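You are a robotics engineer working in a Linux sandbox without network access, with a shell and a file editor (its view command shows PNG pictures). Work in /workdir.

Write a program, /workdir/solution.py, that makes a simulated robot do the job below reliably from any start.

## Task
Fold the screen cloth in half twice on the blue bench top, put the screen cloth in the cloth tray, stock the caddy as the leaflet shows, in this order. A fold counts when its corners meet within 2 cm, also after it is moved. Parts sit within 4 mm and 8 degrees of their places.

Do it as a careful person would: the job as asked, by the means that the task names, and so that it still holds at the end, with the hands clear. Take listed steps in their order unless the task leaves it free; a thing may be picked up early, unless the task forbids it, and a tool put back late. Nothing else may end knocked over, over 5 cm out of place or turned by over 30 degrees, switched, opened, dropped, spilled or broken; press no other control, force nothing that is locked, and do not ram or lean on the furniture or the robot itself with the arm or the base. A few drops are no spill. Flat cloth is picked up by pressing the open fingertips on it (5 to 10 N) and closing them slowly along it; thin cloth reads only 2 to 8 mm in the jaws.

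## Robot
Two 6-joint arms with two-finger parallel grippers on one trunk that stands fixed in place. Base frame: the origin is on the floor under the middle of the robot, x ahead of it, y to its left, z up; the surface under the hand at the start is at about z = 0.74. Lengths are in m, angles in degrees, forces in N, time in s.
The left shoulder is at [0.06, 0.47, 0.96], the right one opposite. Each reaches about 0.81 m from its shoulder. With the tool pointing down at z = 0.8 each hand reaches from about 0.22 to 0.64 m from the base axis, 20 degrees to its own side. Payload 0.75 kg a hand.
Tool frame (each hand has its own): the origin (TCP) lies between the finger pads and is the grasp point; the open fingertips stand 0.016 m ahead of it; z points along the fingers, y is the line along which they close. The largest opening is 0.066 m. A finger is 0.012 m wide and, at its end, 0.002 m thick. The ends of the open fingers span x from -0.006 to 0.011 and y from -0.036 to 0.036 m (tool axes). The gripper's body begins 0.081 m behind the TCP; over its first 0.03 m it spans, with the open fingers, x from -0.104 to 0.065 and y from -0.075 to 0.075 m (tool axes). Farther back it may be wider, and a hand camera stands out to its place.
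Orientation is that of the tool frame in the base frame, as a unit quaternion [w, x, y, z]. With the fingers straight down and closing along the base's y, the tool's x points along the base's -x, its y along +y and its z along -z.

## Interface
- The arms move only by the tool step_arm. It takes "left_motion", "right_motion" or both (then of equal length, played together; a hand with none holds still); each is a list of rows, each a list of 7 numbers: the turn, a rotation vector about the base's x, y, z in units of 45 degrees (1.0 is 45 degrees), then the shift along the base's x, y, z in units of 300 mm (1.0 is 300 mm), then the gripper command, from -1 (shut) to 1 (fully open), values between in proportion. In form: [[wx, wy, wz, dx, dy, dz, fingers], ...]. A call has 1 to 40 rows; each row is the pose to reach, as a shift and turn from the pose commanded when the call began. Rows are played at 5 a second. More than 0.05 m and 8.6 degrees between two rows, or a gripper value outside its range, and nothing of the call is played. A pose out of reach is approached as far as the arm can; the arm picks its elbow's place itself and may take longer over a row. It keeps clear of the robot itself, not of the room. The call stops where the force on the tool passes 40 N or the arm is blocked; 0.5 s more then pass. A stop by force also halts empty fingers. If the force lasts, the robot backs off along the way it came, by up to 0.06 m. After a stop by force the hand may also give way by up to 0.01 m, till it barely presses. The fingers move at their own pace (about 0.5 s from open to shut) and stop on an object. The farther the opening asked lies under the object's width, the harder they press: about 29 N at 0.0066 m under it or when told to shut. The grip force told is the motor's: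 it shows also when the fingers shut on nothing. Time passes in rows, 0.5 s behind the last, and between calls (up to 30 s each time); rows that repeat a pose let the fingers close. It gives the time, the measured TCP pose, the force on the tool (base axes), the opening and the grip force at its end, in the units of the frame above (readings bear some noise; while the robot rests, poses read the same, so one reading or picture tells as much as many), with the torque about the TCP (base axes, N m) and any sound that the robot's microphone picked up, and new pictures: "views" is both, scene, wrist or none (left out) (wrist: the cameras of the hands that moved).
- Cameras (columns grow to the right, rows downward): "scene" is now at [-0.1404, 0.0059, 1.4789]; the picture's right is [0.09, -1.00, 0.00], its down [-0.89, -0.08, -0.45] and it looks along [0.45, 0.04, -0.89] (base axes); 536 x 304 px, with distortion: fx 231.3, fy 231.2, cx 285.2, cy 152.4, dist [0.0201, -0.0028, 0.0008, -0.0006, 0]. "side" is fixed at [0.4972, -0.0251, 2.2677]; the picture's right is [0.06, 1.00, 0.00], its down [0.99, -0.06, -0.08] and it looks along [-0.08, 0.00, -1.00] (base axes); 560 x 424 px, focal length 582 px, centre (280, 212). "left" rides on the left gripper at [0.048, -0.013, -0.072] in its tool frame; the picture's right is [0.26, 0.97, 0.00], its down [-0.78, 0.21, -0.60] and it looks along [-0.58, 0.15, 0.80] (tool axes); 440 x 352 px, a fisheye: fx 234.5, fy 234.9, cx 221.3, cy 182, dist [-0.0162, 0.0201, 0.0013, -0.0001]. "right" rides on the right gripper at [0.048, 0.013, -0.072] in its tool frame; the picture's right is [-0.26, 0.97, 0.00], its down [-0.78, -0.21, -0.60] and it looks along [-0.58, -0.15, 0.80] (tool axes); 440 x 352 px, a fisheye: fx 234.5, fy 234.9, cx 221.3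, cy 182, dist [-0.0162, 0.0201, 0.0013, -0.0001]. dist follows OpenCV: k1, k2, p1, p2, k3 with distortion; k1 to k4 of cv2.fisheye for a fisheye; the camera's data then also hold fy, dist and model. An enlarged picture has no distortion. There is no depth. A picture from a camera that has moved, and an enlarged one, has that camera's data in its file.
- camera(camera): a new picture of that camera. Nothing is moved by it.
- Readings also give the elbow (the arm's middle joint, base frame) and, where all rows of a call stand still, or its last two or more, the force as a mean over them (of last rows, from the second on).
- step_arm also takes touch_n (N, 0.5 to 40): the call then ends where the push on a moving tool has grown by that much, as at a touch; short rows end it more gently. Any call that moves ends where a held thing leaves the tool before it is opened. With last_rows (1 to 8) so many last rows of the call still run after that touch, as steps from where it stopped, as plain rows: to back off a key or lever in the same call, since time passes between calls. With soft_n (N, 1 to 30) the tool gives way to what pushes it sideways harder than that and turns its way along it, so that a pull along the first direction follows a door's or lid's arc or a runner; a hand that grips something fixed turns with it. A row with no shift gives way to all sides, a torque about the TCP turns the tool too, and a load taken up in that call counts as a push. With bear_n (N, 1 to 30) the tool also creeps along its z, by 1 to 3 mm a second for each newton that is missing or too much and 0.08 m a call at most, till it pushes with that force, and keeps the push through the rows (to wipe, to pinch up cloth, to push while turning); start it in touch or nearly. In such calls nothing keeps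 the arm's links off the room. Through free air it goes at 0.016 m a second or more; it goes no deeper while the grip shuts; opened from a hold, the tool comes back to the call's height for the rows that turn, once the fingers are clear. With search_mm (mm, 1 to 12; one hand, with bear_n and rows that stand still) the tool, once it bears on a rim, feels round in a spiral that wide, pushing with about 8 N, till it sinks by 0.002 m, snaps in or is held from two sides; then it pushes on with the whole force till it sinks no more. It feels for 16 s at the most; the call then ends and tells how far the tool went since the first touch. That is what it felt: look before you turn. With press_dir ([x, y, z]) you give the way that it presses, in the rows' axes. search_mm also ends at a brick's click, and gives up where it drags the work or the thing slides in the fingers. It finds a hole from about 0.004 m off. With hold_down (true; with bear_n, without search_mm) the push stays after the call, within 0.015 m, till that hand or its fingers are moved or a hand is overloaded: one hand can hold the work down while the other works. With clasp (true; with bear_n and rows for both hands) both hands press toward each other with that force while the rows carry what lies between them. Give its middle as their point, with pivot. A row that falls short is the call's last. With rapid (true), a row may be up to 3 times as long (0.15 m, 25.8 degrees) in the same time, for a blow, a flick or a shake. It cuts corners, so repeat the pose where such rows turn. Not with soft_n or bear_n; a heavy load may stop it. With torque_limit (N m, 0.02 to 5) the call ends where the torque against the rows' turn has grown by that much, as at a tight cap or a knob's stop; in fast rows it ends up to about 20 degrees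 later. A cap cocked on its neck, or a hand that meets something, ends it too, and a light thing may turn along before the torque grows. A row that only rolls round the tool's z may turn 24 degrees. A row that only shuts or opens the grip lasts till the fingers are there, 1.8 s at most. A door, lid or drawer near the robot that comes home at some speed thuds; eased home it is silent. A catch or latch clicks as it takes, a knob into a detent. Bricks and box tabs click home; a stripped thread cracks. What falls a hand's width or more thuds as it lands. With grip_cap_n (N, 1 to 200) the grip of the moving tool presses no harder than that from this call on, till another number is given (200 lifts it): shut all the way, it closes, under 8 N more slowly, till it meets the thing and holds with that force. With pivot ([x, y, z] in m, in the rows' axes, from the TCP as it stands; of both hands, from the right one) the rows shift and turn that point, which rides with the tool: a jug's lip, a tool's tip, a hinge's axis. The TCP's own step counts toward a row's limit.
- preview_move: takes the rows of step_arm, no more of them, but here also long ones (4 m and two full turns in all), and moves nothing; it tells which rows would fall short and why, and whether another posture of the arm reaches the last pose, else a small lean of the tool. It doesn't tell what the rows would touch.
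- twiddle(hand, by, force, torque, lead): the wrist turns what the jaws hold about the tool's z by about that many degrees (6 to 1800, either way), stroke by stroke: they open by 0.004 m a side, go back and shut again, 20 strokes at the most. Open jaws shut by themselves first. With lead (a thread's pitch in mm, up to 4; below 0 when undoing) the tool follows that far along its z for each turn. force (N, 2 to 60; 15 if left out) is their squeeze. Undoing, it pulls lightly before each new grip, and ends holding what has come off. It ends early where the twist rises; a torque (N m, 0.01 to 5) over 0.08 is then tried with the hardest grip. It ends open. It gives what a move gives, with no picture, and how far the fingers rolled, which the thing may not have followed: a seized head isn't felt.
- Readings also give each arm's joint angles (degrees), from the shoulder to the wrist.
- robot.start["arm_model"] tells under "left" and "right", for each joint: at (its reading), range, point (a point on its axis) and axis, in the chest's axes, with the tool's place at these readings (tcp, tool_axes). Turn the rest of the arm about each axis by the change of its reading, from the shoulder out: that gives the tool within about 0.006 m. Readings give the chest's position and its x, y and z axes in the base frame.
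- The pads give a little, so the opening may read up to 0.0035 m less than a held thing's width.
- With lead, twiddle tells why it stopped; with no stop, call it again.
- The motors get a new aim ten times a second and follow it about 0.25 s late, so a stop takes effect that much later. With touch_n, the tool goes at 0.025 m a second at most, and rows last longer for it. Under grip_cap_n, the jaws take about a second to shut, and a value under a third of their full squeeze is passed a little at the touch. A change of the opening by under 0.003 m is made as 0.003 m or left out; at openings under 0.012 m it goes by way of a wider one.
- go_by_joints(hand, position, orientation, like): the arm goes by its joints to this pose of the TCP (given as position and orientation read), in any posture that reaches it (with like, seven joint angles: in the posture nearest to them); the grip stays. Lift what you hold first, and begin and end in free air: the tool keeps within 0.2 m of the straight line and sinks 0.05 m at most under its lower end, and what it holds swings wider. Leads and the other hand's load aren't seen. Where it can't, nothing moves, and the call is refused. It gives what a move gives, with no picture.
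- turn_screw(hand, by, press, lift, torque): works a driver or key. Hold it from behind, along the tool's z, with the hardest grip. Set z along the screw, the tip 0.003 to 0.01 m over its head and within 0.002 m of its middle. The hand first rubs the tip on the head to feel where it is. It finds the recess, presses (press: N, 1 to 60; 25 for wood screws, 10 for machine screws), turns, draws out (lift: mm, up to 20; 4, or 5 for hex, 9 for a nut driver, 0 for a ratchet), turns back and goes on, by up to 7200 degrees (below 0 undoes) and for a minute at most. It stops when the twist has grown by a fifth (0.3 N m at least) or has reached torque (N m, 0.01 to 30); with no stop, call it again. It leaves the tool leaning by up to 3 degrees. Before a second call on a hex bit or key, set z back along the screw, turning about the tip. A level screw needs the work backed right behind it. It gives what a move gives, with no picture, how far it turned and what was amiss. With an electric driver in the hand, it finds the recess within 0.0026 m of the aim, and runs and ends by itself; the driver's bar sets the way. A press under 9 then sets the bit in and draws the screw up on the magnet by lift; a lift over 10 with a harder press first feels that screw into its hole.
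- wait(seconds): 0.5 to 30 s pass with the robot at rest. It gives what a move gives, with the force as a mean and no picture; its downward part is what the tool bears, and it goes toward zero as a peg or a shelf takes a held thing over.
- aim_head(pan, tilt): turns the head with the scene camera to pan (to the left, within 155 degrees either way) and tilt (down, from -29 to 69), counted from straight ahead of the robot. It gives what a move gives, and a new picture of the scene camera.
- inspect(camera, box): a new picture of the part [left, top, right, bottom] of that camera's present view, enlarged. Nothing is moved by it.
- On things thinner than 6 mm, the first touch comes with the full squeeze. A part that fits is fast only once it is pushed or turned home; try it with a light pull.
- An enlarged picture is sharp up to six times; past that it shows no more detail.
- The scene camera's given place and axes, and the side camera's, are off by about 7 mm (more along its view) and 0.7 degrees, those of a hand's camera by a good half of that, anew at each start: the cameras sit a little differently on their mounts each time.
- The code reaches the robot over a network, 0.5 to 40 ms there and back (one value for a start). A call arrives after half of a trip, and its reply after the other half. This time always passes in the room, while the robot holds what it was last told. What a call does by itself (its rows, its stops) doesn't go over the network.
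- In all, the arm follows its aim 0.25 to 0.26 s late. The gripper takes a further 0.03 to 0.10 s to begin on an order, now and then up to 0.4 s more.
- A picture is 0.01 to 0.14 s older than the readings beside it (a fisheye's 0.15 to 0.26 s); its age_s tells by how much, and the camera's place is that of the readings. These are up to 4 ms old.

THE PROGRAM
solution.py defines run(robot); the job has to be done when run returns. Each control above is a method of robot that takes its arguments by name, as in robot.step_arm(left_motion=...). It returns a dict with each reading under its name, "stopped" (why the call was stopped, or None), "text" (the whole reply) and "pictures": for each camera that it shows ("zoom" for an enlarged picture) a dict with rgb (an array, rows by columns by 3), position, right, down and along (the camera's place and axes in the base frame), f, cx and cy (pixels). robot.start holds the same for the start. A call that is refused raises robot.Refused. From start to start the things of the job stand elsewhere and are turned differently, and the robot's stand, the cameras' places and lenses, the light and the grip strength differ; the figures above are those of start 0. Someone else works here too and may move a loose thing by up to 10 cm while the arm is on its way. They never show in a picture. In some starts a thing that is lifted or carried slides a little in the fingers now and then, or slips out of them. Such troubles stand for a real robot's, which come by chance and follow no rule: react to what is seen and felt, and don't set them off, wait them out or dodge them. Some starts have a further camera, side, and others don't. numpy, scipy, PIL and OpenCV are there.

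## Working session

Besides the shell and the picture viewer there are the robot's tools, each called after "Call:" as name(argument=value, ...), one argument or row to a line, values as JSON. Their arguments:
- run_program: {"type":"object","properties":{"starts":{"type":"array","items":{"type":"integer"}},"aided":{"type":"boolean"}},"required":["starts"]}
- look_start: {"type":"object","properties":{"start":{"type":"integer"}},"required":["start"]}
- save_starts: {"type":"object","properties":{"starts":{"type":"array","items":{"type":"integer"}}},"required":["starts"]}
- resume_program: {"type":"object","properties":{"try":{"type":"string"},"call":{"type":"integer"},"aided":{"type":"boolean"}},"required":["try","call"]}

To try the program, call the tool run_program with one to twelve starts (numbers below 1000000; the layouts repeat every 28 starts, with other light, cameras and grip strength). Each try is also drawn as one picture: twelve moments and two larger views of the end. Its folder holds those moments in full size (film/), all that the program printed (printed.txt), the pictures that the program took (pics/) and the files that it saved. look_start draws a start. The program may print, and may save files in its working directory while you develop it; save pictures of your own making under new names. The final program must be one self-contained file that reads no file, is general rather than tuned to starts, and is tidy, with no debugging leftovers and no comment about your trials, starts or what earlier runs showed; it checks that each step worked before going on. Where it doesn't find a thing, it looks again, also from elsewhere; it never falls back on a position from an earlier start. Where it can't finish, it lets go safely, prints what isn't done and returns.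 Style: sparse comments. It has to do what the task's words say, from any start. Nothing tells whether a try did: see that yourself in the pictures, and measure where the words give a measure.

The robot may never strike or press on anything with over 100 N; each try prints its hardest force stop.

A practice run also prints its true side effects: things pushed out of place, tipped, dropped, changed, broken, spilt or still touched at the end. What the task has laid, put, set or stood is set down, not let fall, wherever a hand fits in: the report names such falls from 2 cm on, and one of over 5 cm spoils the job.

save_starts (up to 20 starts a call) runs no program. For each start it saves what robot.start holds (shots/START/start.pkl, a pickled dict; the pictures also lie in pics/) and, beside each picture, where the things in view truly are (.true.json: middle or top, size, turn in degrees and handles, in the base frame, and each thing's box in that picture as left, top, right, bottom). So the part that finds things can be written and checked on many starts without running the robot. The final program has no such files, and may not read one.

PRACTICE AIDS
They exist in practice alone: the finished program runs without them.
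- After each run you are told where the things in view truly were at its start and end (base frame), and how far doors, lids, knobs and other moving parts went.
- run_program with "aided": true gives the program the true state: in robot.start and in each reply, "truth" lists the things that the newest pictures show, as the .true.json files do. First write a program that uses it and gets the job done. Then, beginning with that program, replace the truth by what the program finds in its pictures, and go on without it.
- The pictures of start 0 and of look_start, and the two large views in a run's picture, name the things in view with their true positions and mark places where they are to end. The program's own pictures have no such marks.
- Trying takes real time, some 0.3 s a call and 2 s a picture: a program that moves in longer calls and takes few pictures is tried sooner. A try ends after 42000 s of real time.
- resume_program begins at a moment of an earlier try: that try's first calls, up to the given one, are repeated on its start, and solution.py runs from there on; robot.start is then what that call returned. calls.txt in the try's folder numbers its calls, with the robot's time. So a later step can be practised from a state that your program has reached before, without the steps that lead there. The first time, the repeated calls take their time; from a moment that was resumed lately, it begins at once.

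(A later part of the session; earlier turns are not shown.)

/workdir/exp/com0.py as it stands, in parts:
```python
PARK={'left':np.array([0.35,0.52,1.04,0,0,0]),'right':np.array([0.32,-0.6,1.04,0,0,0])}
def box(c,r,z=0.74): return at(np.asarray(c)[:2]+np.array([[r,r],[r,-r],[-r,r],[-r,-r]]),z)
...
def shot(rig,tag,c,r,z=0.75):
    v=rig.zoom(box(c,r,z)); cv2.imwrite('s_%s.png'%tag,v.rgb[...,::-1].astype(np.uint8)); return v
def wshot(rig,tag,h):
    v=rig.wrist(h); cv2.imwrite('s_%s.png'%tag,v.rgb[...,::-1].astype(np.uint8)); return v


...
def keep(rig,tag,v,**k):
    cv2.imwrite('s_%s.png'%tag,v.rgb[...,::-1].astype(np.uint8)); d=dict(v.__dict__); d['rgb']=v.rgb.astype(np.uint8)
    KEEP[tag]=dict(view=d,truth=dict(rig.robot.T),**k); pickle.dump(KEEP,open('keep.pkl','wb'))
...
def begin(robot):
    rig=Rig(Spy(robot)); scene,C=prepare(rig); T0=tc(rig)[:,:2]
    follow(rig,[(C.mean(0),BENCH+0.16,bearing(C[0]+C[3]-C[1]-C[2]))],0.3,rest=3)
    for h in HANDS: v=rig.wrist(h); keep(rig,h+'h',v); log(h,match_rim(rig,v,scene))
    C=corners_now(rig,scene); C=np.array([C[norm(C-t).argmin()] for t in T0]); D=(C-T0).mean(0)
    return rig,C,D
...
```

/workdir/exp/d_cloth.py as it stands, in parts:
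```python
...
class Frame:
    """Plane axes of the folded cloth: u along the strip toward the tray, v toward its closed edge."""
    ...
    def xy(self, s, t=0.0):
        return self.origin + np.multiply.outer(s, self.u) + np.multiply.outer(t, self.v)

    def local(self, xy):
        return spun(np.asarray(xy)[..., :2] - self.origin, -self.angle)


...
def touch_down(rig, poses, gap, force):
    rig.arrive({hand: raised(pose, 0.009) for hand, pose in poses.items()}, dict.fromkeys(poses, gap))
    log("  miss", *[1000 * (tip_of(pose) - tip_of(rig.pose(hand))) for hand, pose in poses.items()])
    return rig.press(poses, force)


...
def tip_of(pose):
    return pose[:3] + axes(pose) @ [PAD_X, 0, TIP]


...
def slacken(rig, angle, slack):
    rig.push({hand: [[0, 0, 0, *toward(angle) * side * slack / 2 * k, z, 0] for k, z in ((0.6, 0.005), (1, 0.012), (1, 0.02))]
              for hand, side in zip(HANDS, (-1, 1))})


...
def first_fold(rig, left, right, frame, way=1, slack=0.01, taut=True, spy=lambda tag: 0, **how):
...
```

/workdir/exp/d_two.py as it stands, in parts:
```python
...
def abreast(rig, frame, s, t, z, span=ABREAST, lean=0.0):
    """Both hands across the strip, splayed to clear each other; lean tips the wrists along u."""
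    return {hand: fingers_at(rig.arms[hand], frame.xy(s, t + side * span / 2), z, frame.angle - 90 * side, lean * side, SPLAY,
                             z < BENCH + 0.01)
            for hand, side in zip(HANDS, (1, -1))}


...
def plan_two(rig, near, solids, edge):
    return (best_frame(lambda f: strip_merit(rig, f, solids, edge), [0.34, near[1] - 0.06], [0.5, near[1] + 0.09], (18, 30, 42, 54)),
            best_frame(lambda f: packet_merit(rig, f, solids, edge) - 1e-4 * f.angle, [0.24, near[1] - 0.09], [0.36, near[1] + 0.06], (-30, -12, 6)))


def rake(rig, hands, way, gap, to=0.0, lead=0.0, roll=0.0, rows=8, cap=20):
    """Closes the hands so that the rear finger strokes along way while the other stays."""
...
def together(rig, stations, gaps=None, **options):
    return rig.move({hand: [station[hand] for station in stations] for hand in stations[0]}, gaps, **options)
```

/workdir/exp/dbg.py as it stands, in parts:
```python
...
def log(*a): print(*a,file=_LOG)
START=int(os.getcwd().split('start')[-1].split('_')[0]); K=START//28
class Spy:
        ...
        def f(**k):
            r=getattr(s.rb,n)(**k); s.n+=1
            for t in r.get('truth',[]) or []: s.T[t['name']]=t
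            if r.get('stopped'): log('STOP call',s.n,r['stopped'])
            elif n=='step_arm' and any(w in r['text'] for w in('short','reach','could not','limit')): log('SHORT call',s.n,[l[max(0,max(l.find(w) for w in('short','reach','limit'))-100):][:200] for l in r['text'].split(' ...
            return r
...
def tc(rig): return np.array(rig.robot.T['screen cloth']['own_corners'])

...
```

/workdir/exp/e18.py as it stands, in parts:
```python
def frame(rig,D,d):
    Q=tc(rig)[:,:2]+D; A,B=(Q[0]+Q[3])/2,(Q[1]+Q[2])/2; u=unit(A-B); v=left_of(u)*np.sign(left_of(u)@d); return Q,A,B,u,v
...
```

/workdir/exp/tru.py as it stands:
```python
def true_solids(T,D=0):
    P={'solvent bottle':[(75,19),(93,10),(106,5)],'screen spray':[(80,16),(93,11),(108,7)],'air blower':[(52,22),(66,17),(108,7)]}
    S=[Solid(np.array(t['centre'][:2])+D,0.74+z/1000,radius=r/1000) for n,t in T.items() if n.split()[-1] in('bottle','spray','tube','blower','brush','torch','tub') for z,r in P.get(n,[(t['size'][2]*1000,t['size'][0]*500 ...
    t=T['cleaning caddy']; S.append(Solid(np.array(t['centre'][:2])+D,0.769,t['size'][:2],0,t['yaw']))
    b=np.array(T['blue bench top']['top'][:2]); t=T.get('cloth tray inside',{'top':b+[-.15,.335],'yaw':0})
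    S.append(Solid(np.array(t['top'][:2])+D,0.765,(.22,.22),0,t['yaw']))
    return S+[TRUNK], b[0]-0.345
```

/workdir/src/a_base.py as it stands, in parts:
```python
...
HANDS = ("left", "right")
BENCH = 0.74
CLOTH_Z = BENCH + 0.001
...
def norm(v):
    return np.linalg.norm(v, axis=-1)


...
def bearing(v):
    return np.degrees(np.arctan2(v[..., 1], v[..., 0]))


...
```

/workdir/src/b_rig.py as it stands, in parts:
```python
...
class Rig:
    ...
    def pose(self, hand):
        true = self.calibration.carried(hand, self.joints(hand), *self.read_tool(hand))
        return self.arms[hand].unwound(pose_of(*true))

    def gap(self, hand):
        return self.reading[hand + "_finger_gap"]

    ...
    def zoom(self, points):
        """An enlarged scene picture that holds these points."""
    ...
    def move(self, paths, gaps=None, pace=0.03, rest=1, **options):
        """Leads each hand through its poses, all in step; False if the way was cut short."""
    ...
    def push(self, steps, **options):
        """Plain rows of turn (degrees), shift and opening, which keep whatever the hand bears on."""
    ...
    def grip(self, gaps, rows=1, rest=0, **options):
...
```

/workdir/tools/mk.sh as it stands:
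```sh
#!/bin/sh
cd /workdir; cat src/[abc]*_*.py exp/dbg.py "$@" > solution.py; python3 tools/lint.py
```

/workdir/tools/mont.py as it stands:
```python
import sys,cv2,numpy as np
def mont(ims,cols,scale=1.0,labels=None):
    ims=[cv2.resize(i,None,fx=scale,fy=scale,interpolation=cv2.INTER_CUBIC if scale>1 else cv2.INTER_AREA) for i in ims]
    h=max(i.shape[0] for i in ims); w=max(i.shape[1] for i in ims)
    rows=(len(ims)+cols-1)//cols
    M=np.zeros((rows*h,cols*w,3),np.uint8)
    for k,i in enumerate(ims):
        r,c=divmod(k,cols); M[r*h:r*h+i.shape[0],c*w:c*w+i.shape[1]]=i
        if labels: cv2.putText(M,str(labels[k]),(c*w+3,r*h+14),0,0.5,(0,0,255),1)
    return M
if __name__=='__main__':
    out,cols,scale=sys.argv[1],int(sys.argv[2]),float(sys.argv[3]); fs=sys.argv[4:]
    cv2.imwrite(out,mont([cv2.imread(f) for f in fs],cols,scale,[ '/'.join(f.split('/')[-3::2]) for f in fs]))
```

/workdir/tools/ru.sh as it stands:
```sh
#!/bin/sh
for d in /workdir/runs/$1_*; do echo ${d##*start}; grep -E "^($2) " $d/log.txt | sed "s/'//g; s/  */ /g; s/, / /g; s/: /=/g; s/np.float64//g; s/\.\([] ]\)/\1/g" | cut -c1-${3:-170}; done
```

```bash
cd /workdir && cat >> exp/d_two.py <<'EOF'


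def take_across(rig, frame, s, t, roll=2.5, ramp=2, lead=0.008, force=5, off=0.006, gap=0.064):
    """Both hands gather the two layers at the strip's near end s; gives where they hold it."""
    poses = abreast(rig, frame, s - off + gap / 2, t, CLOTH_Z + 0.001, lean=-roll)
    together(rig, [abreast(rig, frame, s + gap / 2, t, BENCH + z, span) for z, span in ((0.16, 0.24), (0.07, 0.14))], dict.fromkeys(HANDS, gap))
    touch_down(rig, poses, gap, force)
    shot(rig, "touch", frame.xy(s + 0.03, t), 0.11)
    if not rake(rig, HANDS, frame.u, gap, 0.0, lead, ramp):
        rig.grip(dict.fromkeys(HANDS, 0.0), rest=2)
    log("T shut", [rig.gap(hand) for hand in HANDS])
    slacken(rig, frame.angle + 90, 0.006)
    left, right = (frame.local(tip_of(rig.pose(hand))) for hand in HANDS)
    return (left + right) / 2, norm(left - right)


def between(a, b, share):
    return Frame(a.origin + (b.origin - a.origin) * share, a.angle + (b.angle - a.angle) * share)
EOF
cat > exp/e28.py <<'EOF'
mm=lambda a:' '.join('(%s)'%' '.join('%.0f'%(1000*v) for v in r) for r in a)
def park(rig):
    rig.move({h:[rig.pose(h)+[0,0.03*s,0.06,0,0,0],rig.pose(h)+[0,0.12*s,0.14,0,0,0],PARK[h]] for h,s in zip(HANDS,(1,-1))},pace=0.04)
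def run(robot):
    rng=np.random.default_rng(START+28); ch=lambda *a:a[rng.integers(len(a))]
    rig,C,D=begin(robot); S,edge=true_solids(rig.robot.T,D); F=Frame(C.mean(0),bearing(C[0]+C[3]-C[1]-C[2]))
    (f,_),(pk,_)=plan_two(rig,C.mean(0),S,edge); log('T plan',f.origin.round(2),round(f.angle),pk.origin.round(2),round(pk.angle))
    g=first_fold(rig,(C[0]+C[3])/2-F.v*0.003,(C[1]+C[2])/2-F.v*0.003,f,gap=0.04,force=8); park(rig)
    def look(tag,r=0.17,s=0,I=[0,1,2,3],z=0.75):
        keep(rig,tag,rig.zoom(box(f.xy(s),r,z)),D=D,f=(f.origin,f.angle),I=I); t=rig.robot.T['screen cloth']; Q=tc(rig)[I]; L=np.c_[f.local(Q[:,:2]+D),Q[:,2]-0.741]; R=(L-L[0]*[1,1,0])
        return L,mm(R[1:])+' max %.0f top %.0f len %.0f'%(1000*norm(Q[:,None]-Q).max(),t['top_z']*1000-740,1000*(f.local(t['centre'][:2]+D)[0]-L[:,0].mean()))
    L,_=look('c'); o=lambda L:mm([(L[3]-L[0])[:2],(L[2]-L[1])[:2]]); log('T f1',o(L))
    if not g or np.abs(np.r_[L[3]-L[0],L[2]-L[1]]).max()>0.03: return
    roll,force=ch(2,3.5),ch(4,7); end=L[[1,2],0].min(); t0=L[[1,2],1].mean()
    held,span=take_across(rig,f,end,t0+0.074,roll=roll,force=force); log('T take',roll,force,[rig.gap(h) for h in HANDS],mm([held-[end,t0],[span]]))
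    for h in HANDS: wshot(rig,'t'+h,h)
    a=Frame(f.xy(*held),f.angle); f=pk; I=[3,0,1,2]
    together(rig,[abreast(rig,between(a,pk,k),0,0,BENCH+z,span) for k,z in((0,0.05),(0.1,0.14),(0.3,0.23),(0.55,0.295),(0.8,0.295),(1,0.295))],pace=0.015,rest=6)
    L,_=look('hang',0.15,0,I,0.87); log('T hang',[rig.gap(h) for h in HANDS],mm(L))
    together(rig,[abreast(rig,f,s,0,BENCH+z,span) for s,z in((0.005,0.275),(0.025,0.258),(0.05,0.232),(0.11,0.17),(0.17,0.11))],pace=0.012,rest=2)
    L,txt=look('half',0.13,0.07,I); log('T  half',mm(L))
    s=L[:2,0].mean()+0.042; t=L[:2,1].mean()+0.074; low=ch(0.010,0.02)
    together(rig,[abreast(rig,f,s+ds,t*k,BENCH+z,span) for ds,z,k in((0.09,0.10,0.3),(0.045,0.075,0.8),(0.015,0.04,1),(0,low,1))],pace=0.012,rest=2)
    L,txt=look('held',0.11,0.075,I); log('T  held',low,txt)
    op=ch(0.035,0.064)
    rig.push({h:[[0,0,0,*-f.u*op/2*k,0,op*k] for k in np.r_[np.arange(1,9)/8,1,1]] for h in HANDS},grip_cap_n=200); park(rig)
    L,txt=look('g',0.11,0.075,I); log('T f2',op,txt)
EOF
tools/mk.sh exp/d_cloth.py exp/d_two.py exp/tru.py exp/com0.py exp/e28.py
```

```text
(no output)
```

Call:
run_program(
  starts=[29,37,43,45,54,55],
  aided=true,
)

```text
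start 29: the program ran to its end; ended at 140 s after 64 calls; force stops 0; side effects: none; picture: runs/035_start29/film.png
truly, at the start (base frame, m): screen cloth middle [0.454, 0.068, 0.741], its own corners [[0.282, 0.191, 0.741], [0.33, -0.103, 0.741], [0.624, -0.05, 0.742], [0.576, 0.234, 0.741]], 100% lying open; blue bench top top [0.585, 0.025, 0.74], turned -90.0 degrees; cloth tray inside top [0.435, 0.36, 0.744], turned -90.0 degrees; cleaning caddy middle [0.59, -0.249, 0.754], turned -90.0 degrees; solvent bottle middle [0.393, -0.485, 0.793], turned -72.0 degrees; screen spray middle [0.276, -0.143, 0.794], turned -8.0 degrees; finger cot tube middle [0.443, -0.179, 0.775], turned 6.0 degrees; air blower middle [0.414, -0.249, 0.794], turned -133.0 degrees; swab tube middle [0.472, -0.348, 0.783], turned 159.0 degrees; lens brush middle [0.32, -0.318, 0.78], turned 58.0 degrees; inspection torch middle [0.305, -0.407, 0.782], turned 4.0 degrees; sticker tub middle [0.323, -0.252, 0.769], turned -159.0 degrees; cloth tray middle [0.435, 0.36, 0.752], turned -90.0 degrees; leaflet middle [0.777, -0.223, 0.873], turned -90.0 degrees
truly, at the end (base frame, m): screen cloth middle [0.386, 0.083, 0.748], its own corners [[0.286, 0.106, 0.741], [0.306, 0.077, 0.745], [0.3, 0.08, 0.746], [0.295, 0.078, 0.742]], 26% lying open; blue bench top top [0.585, 0.025, 0.74], turned -90.0 degrees; cloth tray inside top [0.435, 0.36, 0.744], turned -90.0 degrees; cleaning caddy middle [0.59, -0.249, 0.754], turned -90.0 degrees; solvent bottle middle [0.393, -0.485, 0.793], turned -72.0 degrees; screen spray middle [0.276, -0.143, 0.794], turned -8.0 degrees; finger cot tube middle [0.443, -0.179, 0.775], turned 6.0 degrees; air blower middle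 [0.414, -0.249, 0.794], turned -133.0 degrees; swab tube middle [0.472, -0.348, 0.783], turned 159.0 degrees; lens brush middle [0.32, -0.318, 0.78], turned 58.0 degrees; inspection torch middle [0.305, -0.407, 0.782], turned 4.0 degrees; sticker tub middle [0.323, -0.252, 0.769], turned -159.0 degrees; cloth tray middle [0.435, 0.36, 0.752], turned -90.0 degrees; red lead middle [0.392, -0.915, 0.742]

start 37: the program ran to its end; ended at 137 s after 62 calls; force stops 0; side effects: none; picture: runs/035_start37/film.png
truly, at the start (base frame, m): screen cloth middle [0.484, 0.059, 0.741], its own corners [[0.342, 0.216, 0.741], [0.327, -0.082, 0.741], [0.625, -0.092, 0.742], [0.638, 0.196, 0.741]], 100% lying open; blue bench top top [0.585, 0.025, 0.74], turned -90.0 degrees; cloth tray inside top [0.435, 0.36, 0.744], turned -90.0 degrees; cleaning caddy middle [0.507, -0.409, 0.754], turned -89.0 degrees; solvent bottle middle [0.352, -0.357, 0.793], turned -1.0 degrees; screen spray middle [0.339, -0.222, 0.794], turned 50.0 degrees; finger cot tube middle [0.291, -0.343, 0.775], turned -10.0 degrees; air blower middle [0.602, -0.226, 0.794], turned 103.0 degrees; swab tube middle [0.274, -0.485, 0.783], turned -42.0 degrees; lens brush middle [0.284, -0.113, 0.78], turned 97.0 degrees; inspection torch middle [0.351, -0.512, 0.782], turned 6.0 degrees; sticker tub middle [0.36, -0.142, 0.769], turned -89.0 degrees; leaflet middle [0.771, -0.227, 0.873], turned -97.0 degrees
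truly, at the end (base frame, m): screen cloth middle [0.378, 0.08, 0.747], its own corners [[0.303, 0.078, 0.741], [0.313, 0.058, 0.744], [0.301, 0.064, 0.746], [0.292, 0.064, 0.741]], 27% lying open; blue bench top top [0.585, 0.025, 0.74], turned -90.0 degrees; cloth tray inside top [0.435, 0.36, 0.744], turned -90.0 degrees; cleaning caddy middle [0.507, -0.409, 0.754], turned -89.0 degrees; solvent bottle middle [0.352, -0.357, 0.793], turned -1.0 degrees; screen spray middle [0.339, -0.222, 0.794], turned 50.0 degrees; finger cot tube middle [0.291, -0.343, 0.775], turned -10.0 degrees; air blower middle [0.602, -0.226, 0.794], turned 103.0 degrees; swab tube middle [0.274, -0.485, 0.783], turned -42.0 degrees; lens brush middle [0.284, -0.113, 0.78], turned 97.0 degrees; inspection torch middle [0.351, -0.512, 0.782], turned 6.0 degrees; sticker tub middle [0.36, -0.142, 0.769], turned -89.0 degrees; cloth tray middle [0.435, 0.36, 0.752], turned -90.0 degrees; red lead middle [0.392, -0.915, 0.742]

start 43: the program ran to its end; ended at 137 s after 60 calls; force stops 0; side effects: none; picture: runs/035_start43/film.png
truly, at the start (base frame, m): screen cloth middle [0.467, 0.057, 0.741], its own corners [[0.309, 0.198, 0.741], [0.325, -0.099, 0.741], [0.623, -0.078, 0.742], [0.606, 0.21, 0.741]], 100% lying open; blue bench top top [0.585, 0.025, 0.74], turned -90.0 degrees; cloth tray inside top [0.435, 0.36, 0.744], turned -90.0 degrees; cleaning caddy middle [0.585, -0.282, 0.754], turned -89.0 degrees; solvent bottle middle [0.546, -0.467, 0.793], turned 120.0 degrees; screen spray middle [0.347, -0.14, 0.794], turned -118.0 degrees; finger cot tube middle [0.433, -0.196, 0.775], turned -109.0 degrees; air blower middle [0.339, -0.456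, 0.794], turned -77.0 degrees; swab tube middle [0.383, -0.323, 0.783], turned 75.0 degrees; lens brush middle [0.282, -0.281, 0.78], turned -89.0 degrees; inspection torch middle [0.331, -0.317, 0.782], turned 164.0 degrees; sticker tub middle [0.282, -0.205, 0.769], turned 43.0 degrees
truly, at the end (base frame, m): screen cloth middle [0.371, 0.066, 0.746], its own corners [[0.268, 0.05, 0.742], [0.305, 0.036, 0.744], [0.292, 0.028, 0.747], [0.28, 0.04, 0.741]], 28% lying open; blue bench top top [0.585, 0.025, 0.74], turned -90.0 degrees; cloth tray inside top [0.435, 0.36, 0.744], turned -90.0 degrees; cleaning caddy middle [0.585, -0.282, 0.754], turned -89.0 degrees; solvent bottle middle [0.546, -0.467, 0.793], turned 120.0 degrees; screen spray middle [0.347, -0.14, 0.794], turned -118.0 degrees; finger cot tube middle [0.433, -0.196, 0.775], turned -109.0 degrees; air blower middle [0.339, -0.456, 0.794], turned -77.0 degrees; swab tube middle [0.383, -0.323, 0.783], turned 75.0 degrees; lens brush middle [0.282, -0.281, 0.78], turned -89.0 degrees; inspection torch middle [0.331, -0.317, 0.782], turned 164.0 degrees; sticker tub middle [0.282, -0.205, 0.769], turned 43.0 degrees; cloth tray middle [0.435, 0.36, 0.752], turned -90.0 degrees; red lead middle [0.392, -0.915, 0.742]

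start 45: the program ran to its end; ended at 137 s after 61 calls; force stops 0; side effects: none; picture: runs/035_start45/film.png
truly, at the start (base frame, m): screen cloth middle [0.397, 0.068, 0.741], its own corners [[0.251, 0.221, 0.741], [0.243, -0.077, 0.741], [0.542, -0.08, 0.742], [0.548, 0.209, 0.741]], 100% lying open; blue bench top top [0.535, 0.025, 0.74], turned -90.0 degrees; cloth tray inside top [0.385, 0.36, 0.744], turned -90.0 degrees; cleaning caddy middle [0.518, -0.411, 0.754], turned -89.0 degrees; solvent bottle middle [0.387, -0.519, 0.793], turned 156.0 degrees; screen spray middle [0.293, -0.296, 0.794], turned 68.0 degrees; finger cot tube middle [0.39, -0.396, 0.775], turned -9.0 degrees; air blower middle [0.233, -0.199, 0.794], turned 111.0 degrees; swab tube middle [0.442, -0.143, 0.783], turned 63.0 degrees; lens brush middle [0.293, -0.406, 0.78], turned -78.0 degrees; inspection torch middle [0.352, -0.225, 0.782], turned -46.0 degrees; sticker tub middle [0.233, -0.339, 0.769], turned -1.0 degrees; cloth tray middle [0.385, 0.36, 0.752], turned -90.0 degrees
truly, at the end (base frame, m): screen cloth middle [0.399, 0.071, 0.746], its own corners [[0.31, 0.084, 0.741], [0.325, 0.065, 0.755], [0.307, 0.054, 0.749], [0.321, 0.071, 0.741]], 26% lying open; blue bench top top [0.535, 0.025, 0.74], turned -90.0 degrees; cloth tray inside top [0.385, 0.36, 0.744], turned -90.0 degrees; cleaning caddy middle [0.518, -0.411, 0.754], turned -89.0 degrees; solvent bottle middle [0.387, -0.519, 0.793], turned 156.0 degrees; screen spray middle [0.293, -0.296, 0.794], turned 68.0 degrees; finger cot tube middle [0.39, -0.396, 0.775], turned -9.0 degrees; air blower middle [0.233, -0.199, 0.794], turned 111.0 degrees; swab tube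 middle [0.442, -0.143, 0.783], turned 63.0 degrees; lens brush middle [0.293, -0.406, 0.78], turned -78.0 degrees; inspection torch middle [0.352, -0.225, 0.782], turned -46.0 degrees; sticker tub middle [0.233, -0.339, 0.769], turned -1.0 degrees; cloth tray middle [0.385, 0.36, 0.752], turned -90.0 degrees; red lead middle [0.342, -0.915, 0.742]; red power plug middle [0.49, -0.88, 0.745], turned -90.0 degrees

start 54: the program ran to its end; ended at 133 s after 62 calls; force stops 0; side effects: none; picture: runs/035_start54/film.png
truly, at the start (base frame, m): screen cloth middle [0.482, 0.06, 0.741], its own corners [[0.323, 0.198, 0.741], [0.343, -0.098, 0.741], [0.64, -0.073, 0.742], [0.619, 0.214, 0.741]], 100% lying open; blue bench top top [0.635, 0.025, 0.74], turned -90.0 degrees; cloth tray inside top [0.485, 0.36, 0.744], turned -90.0 degrees; cleaning caddy middle [0.604, -0.38, 0.754], turned 75.0 degrees; solvent bottle middle [0.412, -0.305, 0.793], turned 83.0 degrees; screen spray middle [0.472, -0.381, 0.794], turned 127.0 degrees; finger cot tube middle [0.458, -0.194, 0.775], turned 31.0 degrees; air blower middle [0.422, -0.475, 0.794], turned -167.0 degrees; swab tube middle [0.301, -0.421, 0.783], turned -62.0 degrees; lens brush middle [0.645, -0.109, 0.78], turned 153.0 degrees; inspection torch middle [0.476, -0.254, 0.782], turned -149.0 degrees; sticker tub middle [0.372, -0.154, 0.769], turned 71.0 degrees; cloth tray middle [0.485, 0.36, 0.752], turned -90.0 degrees
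truly, at the end (base frame, m): screen cloth middle [0.432, 0.077, 0.745], its own corners [[0.34, 0.077, 0.743], [0.361, 0.058, 0.744], [0.333, 0.057, 0.744], [0.347, 0.067, 0.741]], 28% lying open; blue bench top top [0.635, 0.025, 0.74], turned -90.0 degrees; cloth tray inside top [0.485, 0.36, 0.744], turned -90.0 degrees; cleaning caddy middle [0.604, -0.38, 0.754], turned 75.0 degrees; solvent bottle middle [0.412, -0.305, 0.793], turned 83.0 degrees; screen spray middle [0.472, -0.381, 0.794], turned 127.0 degrees; finger cot tube middle [0.458, -0.194, 0.775], turned 31.0 degrees; air blower middle [0.422, -0.475, 0.794], turned -167.0 degrees; swab tube middle [0.301, -0.421, 0.783], turned -62.0 degrees; lens brush middle [0.645, -0.109, 0.78], turned 153.0 degrees; inspection torch middle [0.476, -0.254, 0.782], turned -149.0 degrees; sticker tub middle [0.372, -0.154, 0.769], turned 71.0 degrees; cloth tray middle [0.485, 0.36, 0.752], turned -90.0 degrees

start 55: the program ran to its end; ended at 138 s after 62 calls; force stops 0; side effects: none; picture: runs/035_start55/film.png
truly, at the start (base frame, m): screen cloth middle [0.394, 0.067, 0.741], its own corners [[0.219, 0.186, 0.741], [0.274, -0.107, 0.741], [0.567, -0.047, 0.742], [0.512, 0.236, 0.741]], 100% lying open; blue bench top top [0.535, 0.025, 0.74], turned -90.0 degrees; cloth tray inside top [0.385, 0.36, 0.744], turned -90.0 degrees; cleaning caddy middle [0.486, -0.272, 0.754], turned -84.0 degrees; solvent bottle middle [0.353, -0.366, 0.793], turned -72.0 degrees; screen spray middle [0.224, -0.494, 0.794], turned -83.0 degrees; finger cot tube middle [0.303, -0.444, 0.775], turned 75.0 degrees; air blower middle [0.4, -0.517, 0.794], turned 96.0 degrees; swab tube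 middle [0.355, -0.255, 0.783], turned -151.0 degrees; lens brush middle [0.351, -0.315, 0.78], turned 90.0 degrees; inspection torch middle [0.328, -0.171, 0.782], turned 86.0 degrees; sticker tub middle [0.22, -0.246, 0.769], turned -54.0 degrees; leaflet middle [0.713, -0.184, 0.873], turned -84.0 degrees; cloth tray middle [0.385, 0.36, 0.752], turned -90.0 degrees
truly, at the end (base frame, m): screen cloth middle [0.406, 0.1, 0.749], its own corners [[0.302, 0.132, 0.741], [0.349, 0.086, 0.744], [0.331, 0.085, 0.744], [0.312, 0.087, 0.747]], 29% lying open; blue bench top top [0.535, 0.025, 0.74], turned -90.0 degrees; cloth tray inside top [0.385, 0.36, 0.744], turned -90.0 degrees; cleaning caddy middle [0.486, -0.272, 0.754], turned -84.0 degrees; solvent bottle middle [0.353, -0.366, 0.793], turned -72.0 degrees; screen spray middle [0.224, -0.494, 0.794], turned -83.0 degrees; finger cot tube middle [0.303, -0.444, 0.775], turned 75.0 degrees; air blower middle [0.4, -0.517, 0.794], turned 96.0 degrees; swab tube middle [0.355, -0.255, 0.783], turned -151.0 degrees; lens brush middle [0.351, -0.315, 0.78], turned 90.0 degrees; inspection torch middle [0.328, -0.171, 0.782], turned 86.0 degrees; sticker tub middle [0.22, -0.246, 0.769], turned -54.0 degrees; cloth tray middle [0.385, 0.36, 0.752], turned -90.0 degrees; red lead middle [0.342, -0.915, 0.742]; red power plug middle [0.49, -0.88, 0.745], turned -90.0 degrees
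```

```bash
cd /workdir && tools/ru.sh 035 'T|STOP|SHORT' 130; python3 tools/mont.py v/m.png 5 0.62 $(for s in 29 37 43 45 54 55; do for t in c hang half held g; do echo runs/035_start$s/s_$t.png; done; done)
```

```text
29
T plan [0.42 0.06] 57 [0.34 0.13] -41
T f1 (-3 -2) (-1 -2)
T shut [0.003 0.0049]
T take 2 7 [0.0034 0.0038] (64 74) (120)
T hang [0.0034 0.0034] (-2 -93 37) (-30 -76 22) (-2 -69 290) (-4 -69 298)
T half (-1 -55 6) (-25 -41 0) (166 -75 101) (166 -75 110)
T held 0.02 (-24 15 0) (30 7 10) (28 7 18) max 56 top 43 len 58
T f2 0.035 (-25 15 0) (9 6 4) (2 5 5) max 35 top 40 len 69
37
T plan [0.42 0.06] 63 [0.34 0.12] -41
T f1 (-6 -6) (-4 -3)
T shut [0.0032 0.0043]
T take 2 4 [0.0034 0.0037] (64 74) (116)
T hang [0.0033 0.0036] (6 -85 34) (3 -61 18) (-3 -66 286) (-5 -64 294)
T half (-6 -66 0) (-5 -49 0) (167 -74 97) (167 -73 104)
T held 0.02 (1 18 0) (41 11 4) (40 12 12) max 43 top 32 len 41
T f2 0.064 (-1 18 0) (20 9 3) (7 6 5) max 23 top 25 len 48
43
T plan [0.43 0.05] 54 [0.34 0.11] -41
T f1 (-6 -8) (-3 -7)
T shut [0.0031 0.0105]
T take 3.5 4 [0.0014 0.0099] (65 73) (118)
T hang [0.0014 0.0037] (45 -89 44) (21 -99 37) (-1 -55 276) (3 -67 296)
T half (8 -89 1) (-6 -75 2) (165 -62 85) (170 -75 105)
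T held 0.01 (-15 15 2) (30 17 2) (41 6 10) max 57 top 30 len 63
T f2 0.064 (-16 -0 1) (22 13 3) (17 -1 6) max 40 top 30 len 46
45
T plan [0.46 0.12] 24 [0.34 0.13] -41
T f1 (-2 -1) (2 -18)
T shut [0.0015 0.0044]
T take 3.5 4 [0.0015 0.0044] (64 75) (119)
T hang [0.0011 0.0044] (10 -73 53) (1 -72 51) (-5 -56 300) (-7 -75 293)
T half (19 -53 0) (2 -49 0) (167 -70 105) (165 -89 98)
T held 0.02 (-17 3 1) (35 7 16) (32 -12 9) max 54 top 40 len 49
T f2 0.035 (-17 3 0) (7 -2 14) (1 -22 8) max 31 top 32 len 61
54
T plan [0.45 0.06] 57 [0.37 0.13] -32
T f1 (-6 -9) (-3 -6)
T shut [0.0017 0.0106]
T take 3.5 7 [0.0017 0.0036] (63 75) (118)
T hang [0.0017 0.004] (24 -80 39) (22 -73 36) (1 -63 292) (-1 -70 296)
T half (14 -64 0) (3 -57 2) (164 -71 97) (163 -77 101)
T held 0.02 (-12 6 1) (34 3 9) (33 -3 12) max 47 top 45 len 55
T f2 0.064 (-11 5 2) (17 -0 3) (-7 -16 3) max 28 top 19 len 67
55
T plan [0.45 0.12] 21 [0.34 0.13] -41
T f1 (-4 -2) (-1 -7)
T shut [0.005 0.0043]
T take 3.5 4 [0.0029 0.004] (63 75) (112)
T hang [0.0029 0.0036] (7 -72 35) (-2 -46 20) (-5 -60 290) (-6 -64 297)
T half (-4 -47 6) (-2 -0 0) (165 -71 99) (164 -74 106)
T held 0.02 (-23 48 0) (43 29 9) (42 25 16) max 70 top 45 len 45
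T f2 0.035 (-37 28 0) (29 23 3) (16 11 3) max 66 top 27 len 61
```

View /workdir/v/m.png

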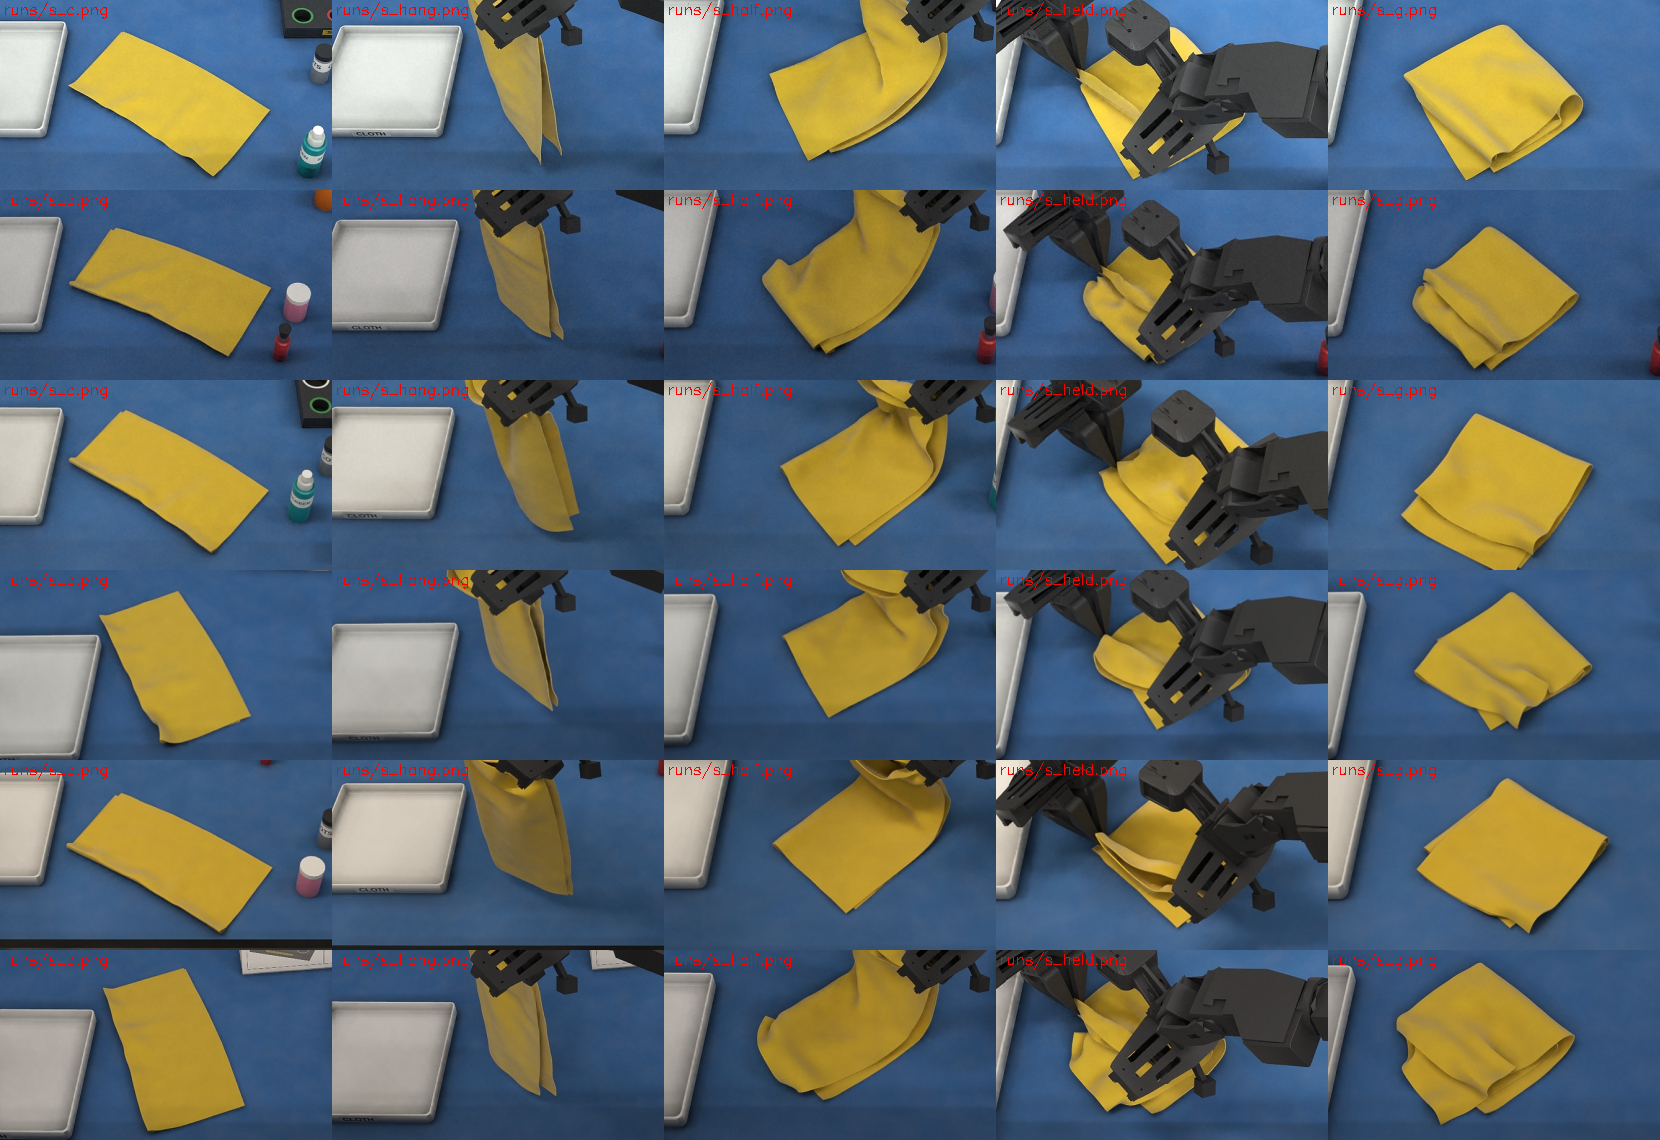

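```bash
cd /workdir; cat exp/e24.py; tools/ru.sh 031 'T' 110; ls runs/031_start29/*.png | tr '\n' ' '; python3 tools/mont.py v/m.png 5 0.62 $(ls runs/030_*/s_g.png runs/031_*/s_g.png runs/020_*/s_f2*.png 2>/dev/null | head -30)
```

```text
def run(robot):
    way,inset={29:(1,.075),37:(-1,.075),47:(1,.09),54:(-1,.09),38:(-1,.06),43:(-1,.075)}[START]
    rig,C,D=begin(robot); S,edge=true_solids(rig.robot.T,D); F=Frame(C.mean(0),bearing(C[0]+C[3]-C[1]-C[2]))
    f,m=plan_strip(rig,C.mean(0),S,edge)
    if way<0: f=Frame(f.origin+[0.015,0],f.angle)
    g=first_fold(rig,(C[0]+C[3])/2-F.v*0.003,(C[1]+C[2])/2-F.v*0.003,f,way,gap=0.04,force=8)
    rig.move({h:[rig.pose(h)+[0,0.1*s,0.05,0,0,0],PARK[h]] for h,s in zip(HANDS,(1,-1))},pace=0.04)
    I=[0,1,2,3] if way>0 else [3,2,1,0]
    def look(tag,r=0.17,s=0):
        shot(rig,tag,f.xy(s),r); Q=tc(rig)[I]; L=np.c_[f.local(Q[:,:2]+D),Q[:,2]-0.741]; R=(L-L[0]*[1,1,0])*[1000,1000*way,1000]
        return L,' '.join('(%.0f %.0f %.0f)'%tuple(r) for r in R[[3,2,1]])
    L,txt=look('c'); log('T f1',way,inset,txt)
    end=min(L[1,0],L[2,0]); t0=L[[1,2],1].mean(); held=take_end(rig,f,end,t0+way*inset,-1); log('T gap',rig.gap('left')); into=held[0]-end; dt=held[1]-t0
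    V={'cur':([(.01,.035,0),(.045,.075,.2),(.12,.105,.5),(.19,.075,.8),(.225,.035,1)],25,.015),
       'low':([(.02,.035,0),(.06,.06,.2),(.12,.065,.5),(.19,.055,.8),(.225,.035,1)],25,.015),
       'vlow':([(.03,.03,.2),(.06,.04,.5),(.12,.04,.8),(.19,.04,1),(.225,.03,1)],25,.015),
       'arc':([(.005,.04,0),(.035,.09,.2),(.12,.13,.5),(.205,.095,.8),(.235,.045,1)],25,.015),
       'high':([(.005,.04,0),(.035,.1,.2),(.10,.17,.5),(.17,.15,.7),(.225,.09,.9),(.24,.045,1)],25,.015),
       'fast':([(.005,.04,0),(.035,.09,.2),(.12,.13,.5),(.205,.095,.8),(.235,.045,1)],25,.048),
       'lean0':([(.01,.035,0),(.045,.075,.2),(.12,.105,.5),(.19,.075,.8),(.225,.035,1)],0,.015),
       'lowlean0':([(.02,.035,0),(.06,.06,.2),(.12,.065,.5),(.19,.055,.8),(.225,.035,1)],0,.015),
       'back':([(.01,.035,0),(.045,.075,.2),(.12,.105,.5),(.19,.075,.8),(.225,.035,1)],-25,.015),
       'early':([(.02,.03,.6),(.05,.06,1),(.12,.085,1),(.19,.065,1),(.225,.035,1)],40,.015)}
    names=list(V); names=names[START%10:]+names[:START%10]
    for name in names:
        path,lean,pace=V[name]; tgt=(L[0]+L[3])/2; s1=tgt[0]-into+0.01; s0=s1-0.245; t1=tgt[1]+dt
        rig.move({'left':[left_at(rig,f,s0+s,t1,BENCH+z,lean*k) for s,z,k in path+[(.245,.022,1)]]},pace=pace,rest=3)
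        L,txt=look(name,0.1,s1-0.04); log('T',name,rig.gap('left'),txt)
        if rig.gap('left')<0.0026: break
        s0=(L[0,0]+L[3,0])/2-0.297+into
        rig.move({'left':[left_at(rig,f,s0+s,t1,BENCH+z,lean*k) for s,z,k in((.21,.09,.7),(.12,.13,.3),(.03,.09,0),(0,.04,0),(-.004,.014,0))]},pace=0.02,rest=2)
        L,txt=look(name+'_b'); log('B',txt)
29
T f1 1 0.075 (118 -234 0) (-137 -381 1) (-267 -128 0)
T gap 0.0023
T early 0.0023 (25 -275 0) (-202 -163 8) (-23 -3 49)
37
T f1 -1 0.075 (3 -8 1) (-296 -10 2) (-298 -2 0)
T gap 0.0037
T lowlean0 0.0036 (-3 -8 2) (-77 22 52) (-69 16 27)
T back 0.0036 (-4 -8 2) (-75 21 26) (-58 18 5)
T early 0.0033 (-5 -8 2) (-11 10 22) (-33 -6 22)
T cur 0.0033 (-5 -8 2) (-30 11 9) (-47 -8 23)
T low 0.0033 (-5 -8 2) (-47 5 13) (-64 -11 25)
T vlow 0.0032 (-6 -7 2) (-40 13 14) (-55 -4 26)
T arc 0.0034 (-4 -8 2) (-30 17 12) (-73 -11 29)
T high 0.0032 (-6 -7 2) (11 27 13) (-24 1 27)
T fast 0.0032 (-5 -7 2) (-33 12 17) (-76 4 17)
T lean0 0.0032 (-5 -7 2) (-41 13 22) (-69 5 11)
38
T f1 -1 0.06 (5 -5 2) (-294 -3 2) (-298 2 0)
T gap 0.0067
T back 0.0031 (-3 -5 2) (-65 17 23) (-52 14 18)
T early 0.0031 (-4 -5 2) (-47 5 53) (-53 4 36)
T cur 0.0031 (-6 -9 2) (-58 7 47) (-55 4 34)
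T low 0.0031 (-7 -8 2) (-60 7 44) (-59 7 35)
T vlow 0.0031 (-7 -8 2) (-72 1 39) (-70 2 31)
T arc 0.0031 (-8 -10 1) (-27 -7 43) (-31 -6 28)
T high 0.0031 (-10 -11 2) (-19 -15 37) (-24 -10 34)
T fast 0.0031 (-10 -11 1) (-256 -15 4) (-251 -2 15)
T lean0 0.0031 (-8 -9 1) (-91 8 30) (-71 -3 28)
T lowlean0 0.0031 (-7 -9 2) (-92 8 31) (-72 -2 30)
43
T f1 -1 0.075 (4 -6 2) (-294 -4 2) (-298 5 0)
T gap 0.002
T arc 0.002 (-20 -20 0) (-43 16 74) (-190 -67 0)
47
T f1 1 0.09 (-4 -2 1) (-301 -7 2) (-298 -4 0)
T gap 0.0032
T lowlean0 0.0032 (-10 -3 1) (-87 23 24) (-83 19 20)
T back 0.0032 (-10 -3 1) (-80 18 6) (-75 15 6)
T early 0.003 (-16 -4 0) (-16 0 32) (-78 28 26)
T cur 0.003 (-17 -4 1) (-69 7 28) (-81 28 4)
T low 0.003 (-17 -4 1) (-100 85 15) (-92 86 5)
T vlow 0.003 (-16 -4 1) (-97 86 7) (-93 87 4)
T arc 0.003 (-16 -4 1) (-261 69 0) (-242 72 0)
T high 0.003 (-16 -4 1) (-257 82 9) (-245 70 0)
T fast 0.003 (-16 -4 1) (-256 92 6) (-235 79 0)
T lean0 0.003 (-15 -3 1) (-257 84 10) (-236 73 0)
54
T f1 -1 0.09 (5 -5 1) (-294 -3 0) (-298 5 0)
T gap 0.0033
T high 0.003 (-4 -5 1) (-45 20 30) (-45 24 7)
T fast 0.003 (-4 -4 3) (-59 18 39) (-78 42 19)
T lean0 0.003 (-4 -4 2) (-256 -1 2) (-263 59 0)
T lowlean0 0.003 (-4 -4 2) (-263 4 17) (-258 56 0)
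T back 0.003 (0 -2 1) (-260 7 11) (-258 56 0)
T early 0.0033 (0 -2 1) (3 6 18) (-23 -10 30)
T cur 0.0033 (0 -2 1) (-18 44 6) (-55 -2 29)
T low 0.0033 (1 -2 1) (-31 15 27) (-84 8 25)
T vlow 0.0033 (1 -1 1) (-51 27 13) (-93 19 29)
T arc 0.0033 (2 -1 2) (-35 18 24) (-98 38 27)
runs/031_start29/film.png runs/031_start29/s_a.png runs/031_start29/s_c.png runs/031_start29/s_early.png runs/031_start29/s_left0.png runs/031_start29/s_left1.png runs/031_start29/s_left2.png runs/031_start29/s_left3.png runs/031_start29/s_lefth.png runs/031_start29/s_right0.png runs/031_start29/s_right1.png runs/031_start29/s_right2.png runs/031_start29/s_right3.png runs/031_start29/s_righth.png 
```

View /workdir/v/m.png

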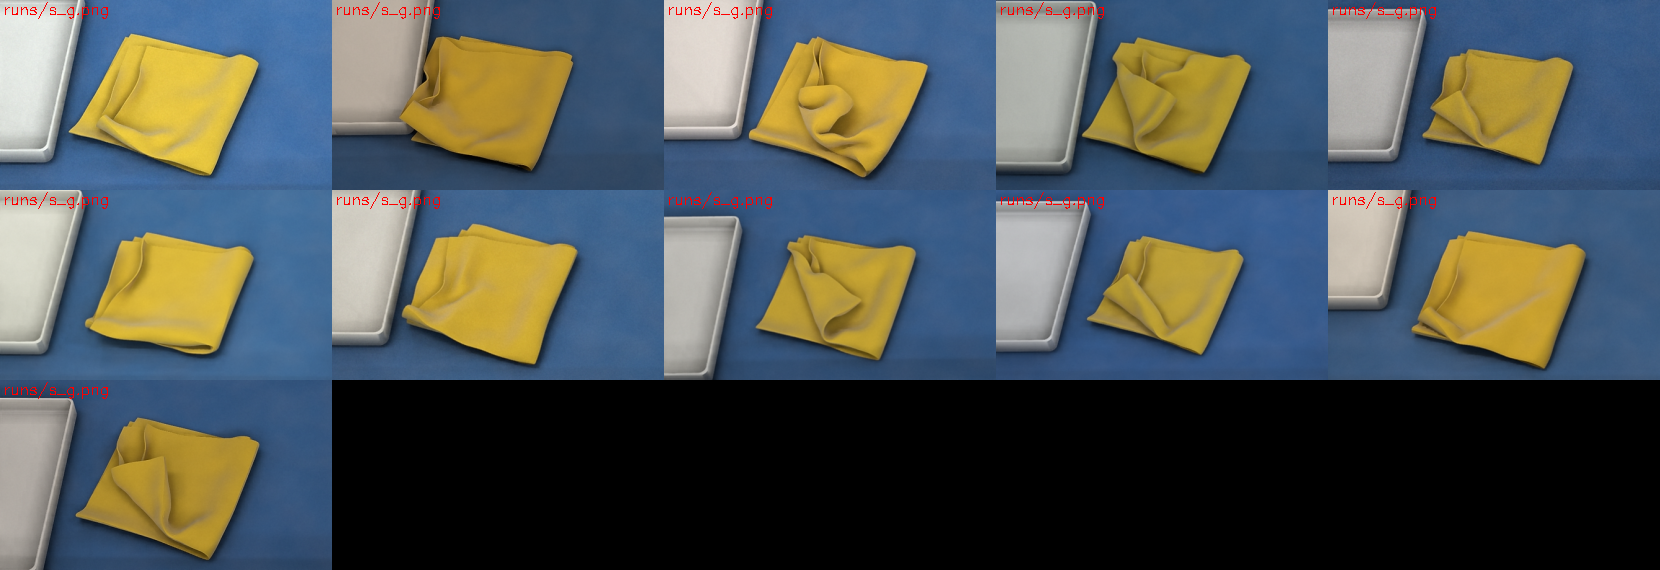

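```bash
cd /workdir && python3 tools/mont.py v/m.png 4 0.9 $(for s in 29 37 54 45; do for t in touch tleft tright; do echo runs/035_start$s/s_$t.png; done; done); grep -A12 "^T f1" runs/035_start29/log.txt;  grep -A12 "^T f1" runs/035_start54/log.txt
```

```text
T f1 (-3 -2) (-1 -2)
  miss [ 0.5315 -0.1354 -8.0989] [ 0.8076  0.1168 -8.6737]
  step left -11.1 got 20.6 roll 1.7 [-1.4, 6.8, 7.5]
  step right -11.7 got 19.1 roll -2.5 [-14.5, -13.0, 6.7]
  step left -3.7 got 20.7 roll 1.9 [-4.7, 12.3, 11.9]
  step right -3.0 got 19.1 roll -2.4 [-16.9, -14.1, 10.5]
  step right -1.0 got 19.1 roll -2.4 [-9.7, -8.2, 11.5]
T shut [0.003, 0.0049]
T take 2 7 [0.0034, 0.0038] (64 74) (120)
T hang [0.0034, 0.0034] (-2 -93 37) (-30 -76 22) (-2 -69 290) (-4 -69 298)
T  half (-1 -55 6) (-25 -41 0) (166 -75 101) (166 -75 110)
T  held 0.02 (-24 15 0) (30 7 10) (28 7 18) max 56 top 43 len 58
T f2 0.035 (-25 15 0) (9 6 4) (2 5 5) max 35 top 40 len 69
T f1 (-6 -9) (-3 -6)
  miss [ 0.2501 -0.4933 -9.246 ] [ 2.2351  1.04   -9.7363]
  step left -12.2 got 20.0 roll 4.0 [-5.6, 12.4, 9.5]
  step right -12.7 got 20.1 roll -3.7 [-16.2, -14.3, 7.4]
  step left -1.7 got 19.7 roll 4.0 [-5.9, 17.4, 11.7]
  step right -3.2 got 19.9 roll -3.6 [-12.7, -11.3, 11.7]
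T shut [0.0017, 0.0106]
T take 3.5 7 [0.0017, 0.0036] (63 75) (118)
T hang [0.0017, 0.004] (24 -80 39) (22 -73 36) (1 -63 292) (-1 -70 296)
T  half (14 -64 0) (3 -57 2) (164 -71 97) (163 -77 101)
T  held 0.02 (-12 6 1) (34 3 9) (33 -3 12) max 47 top 45 len 55
T f2 0.064 (-11 5 2) (17 -0 3) (-7 -16 3) max 28 top 19 len 67
```

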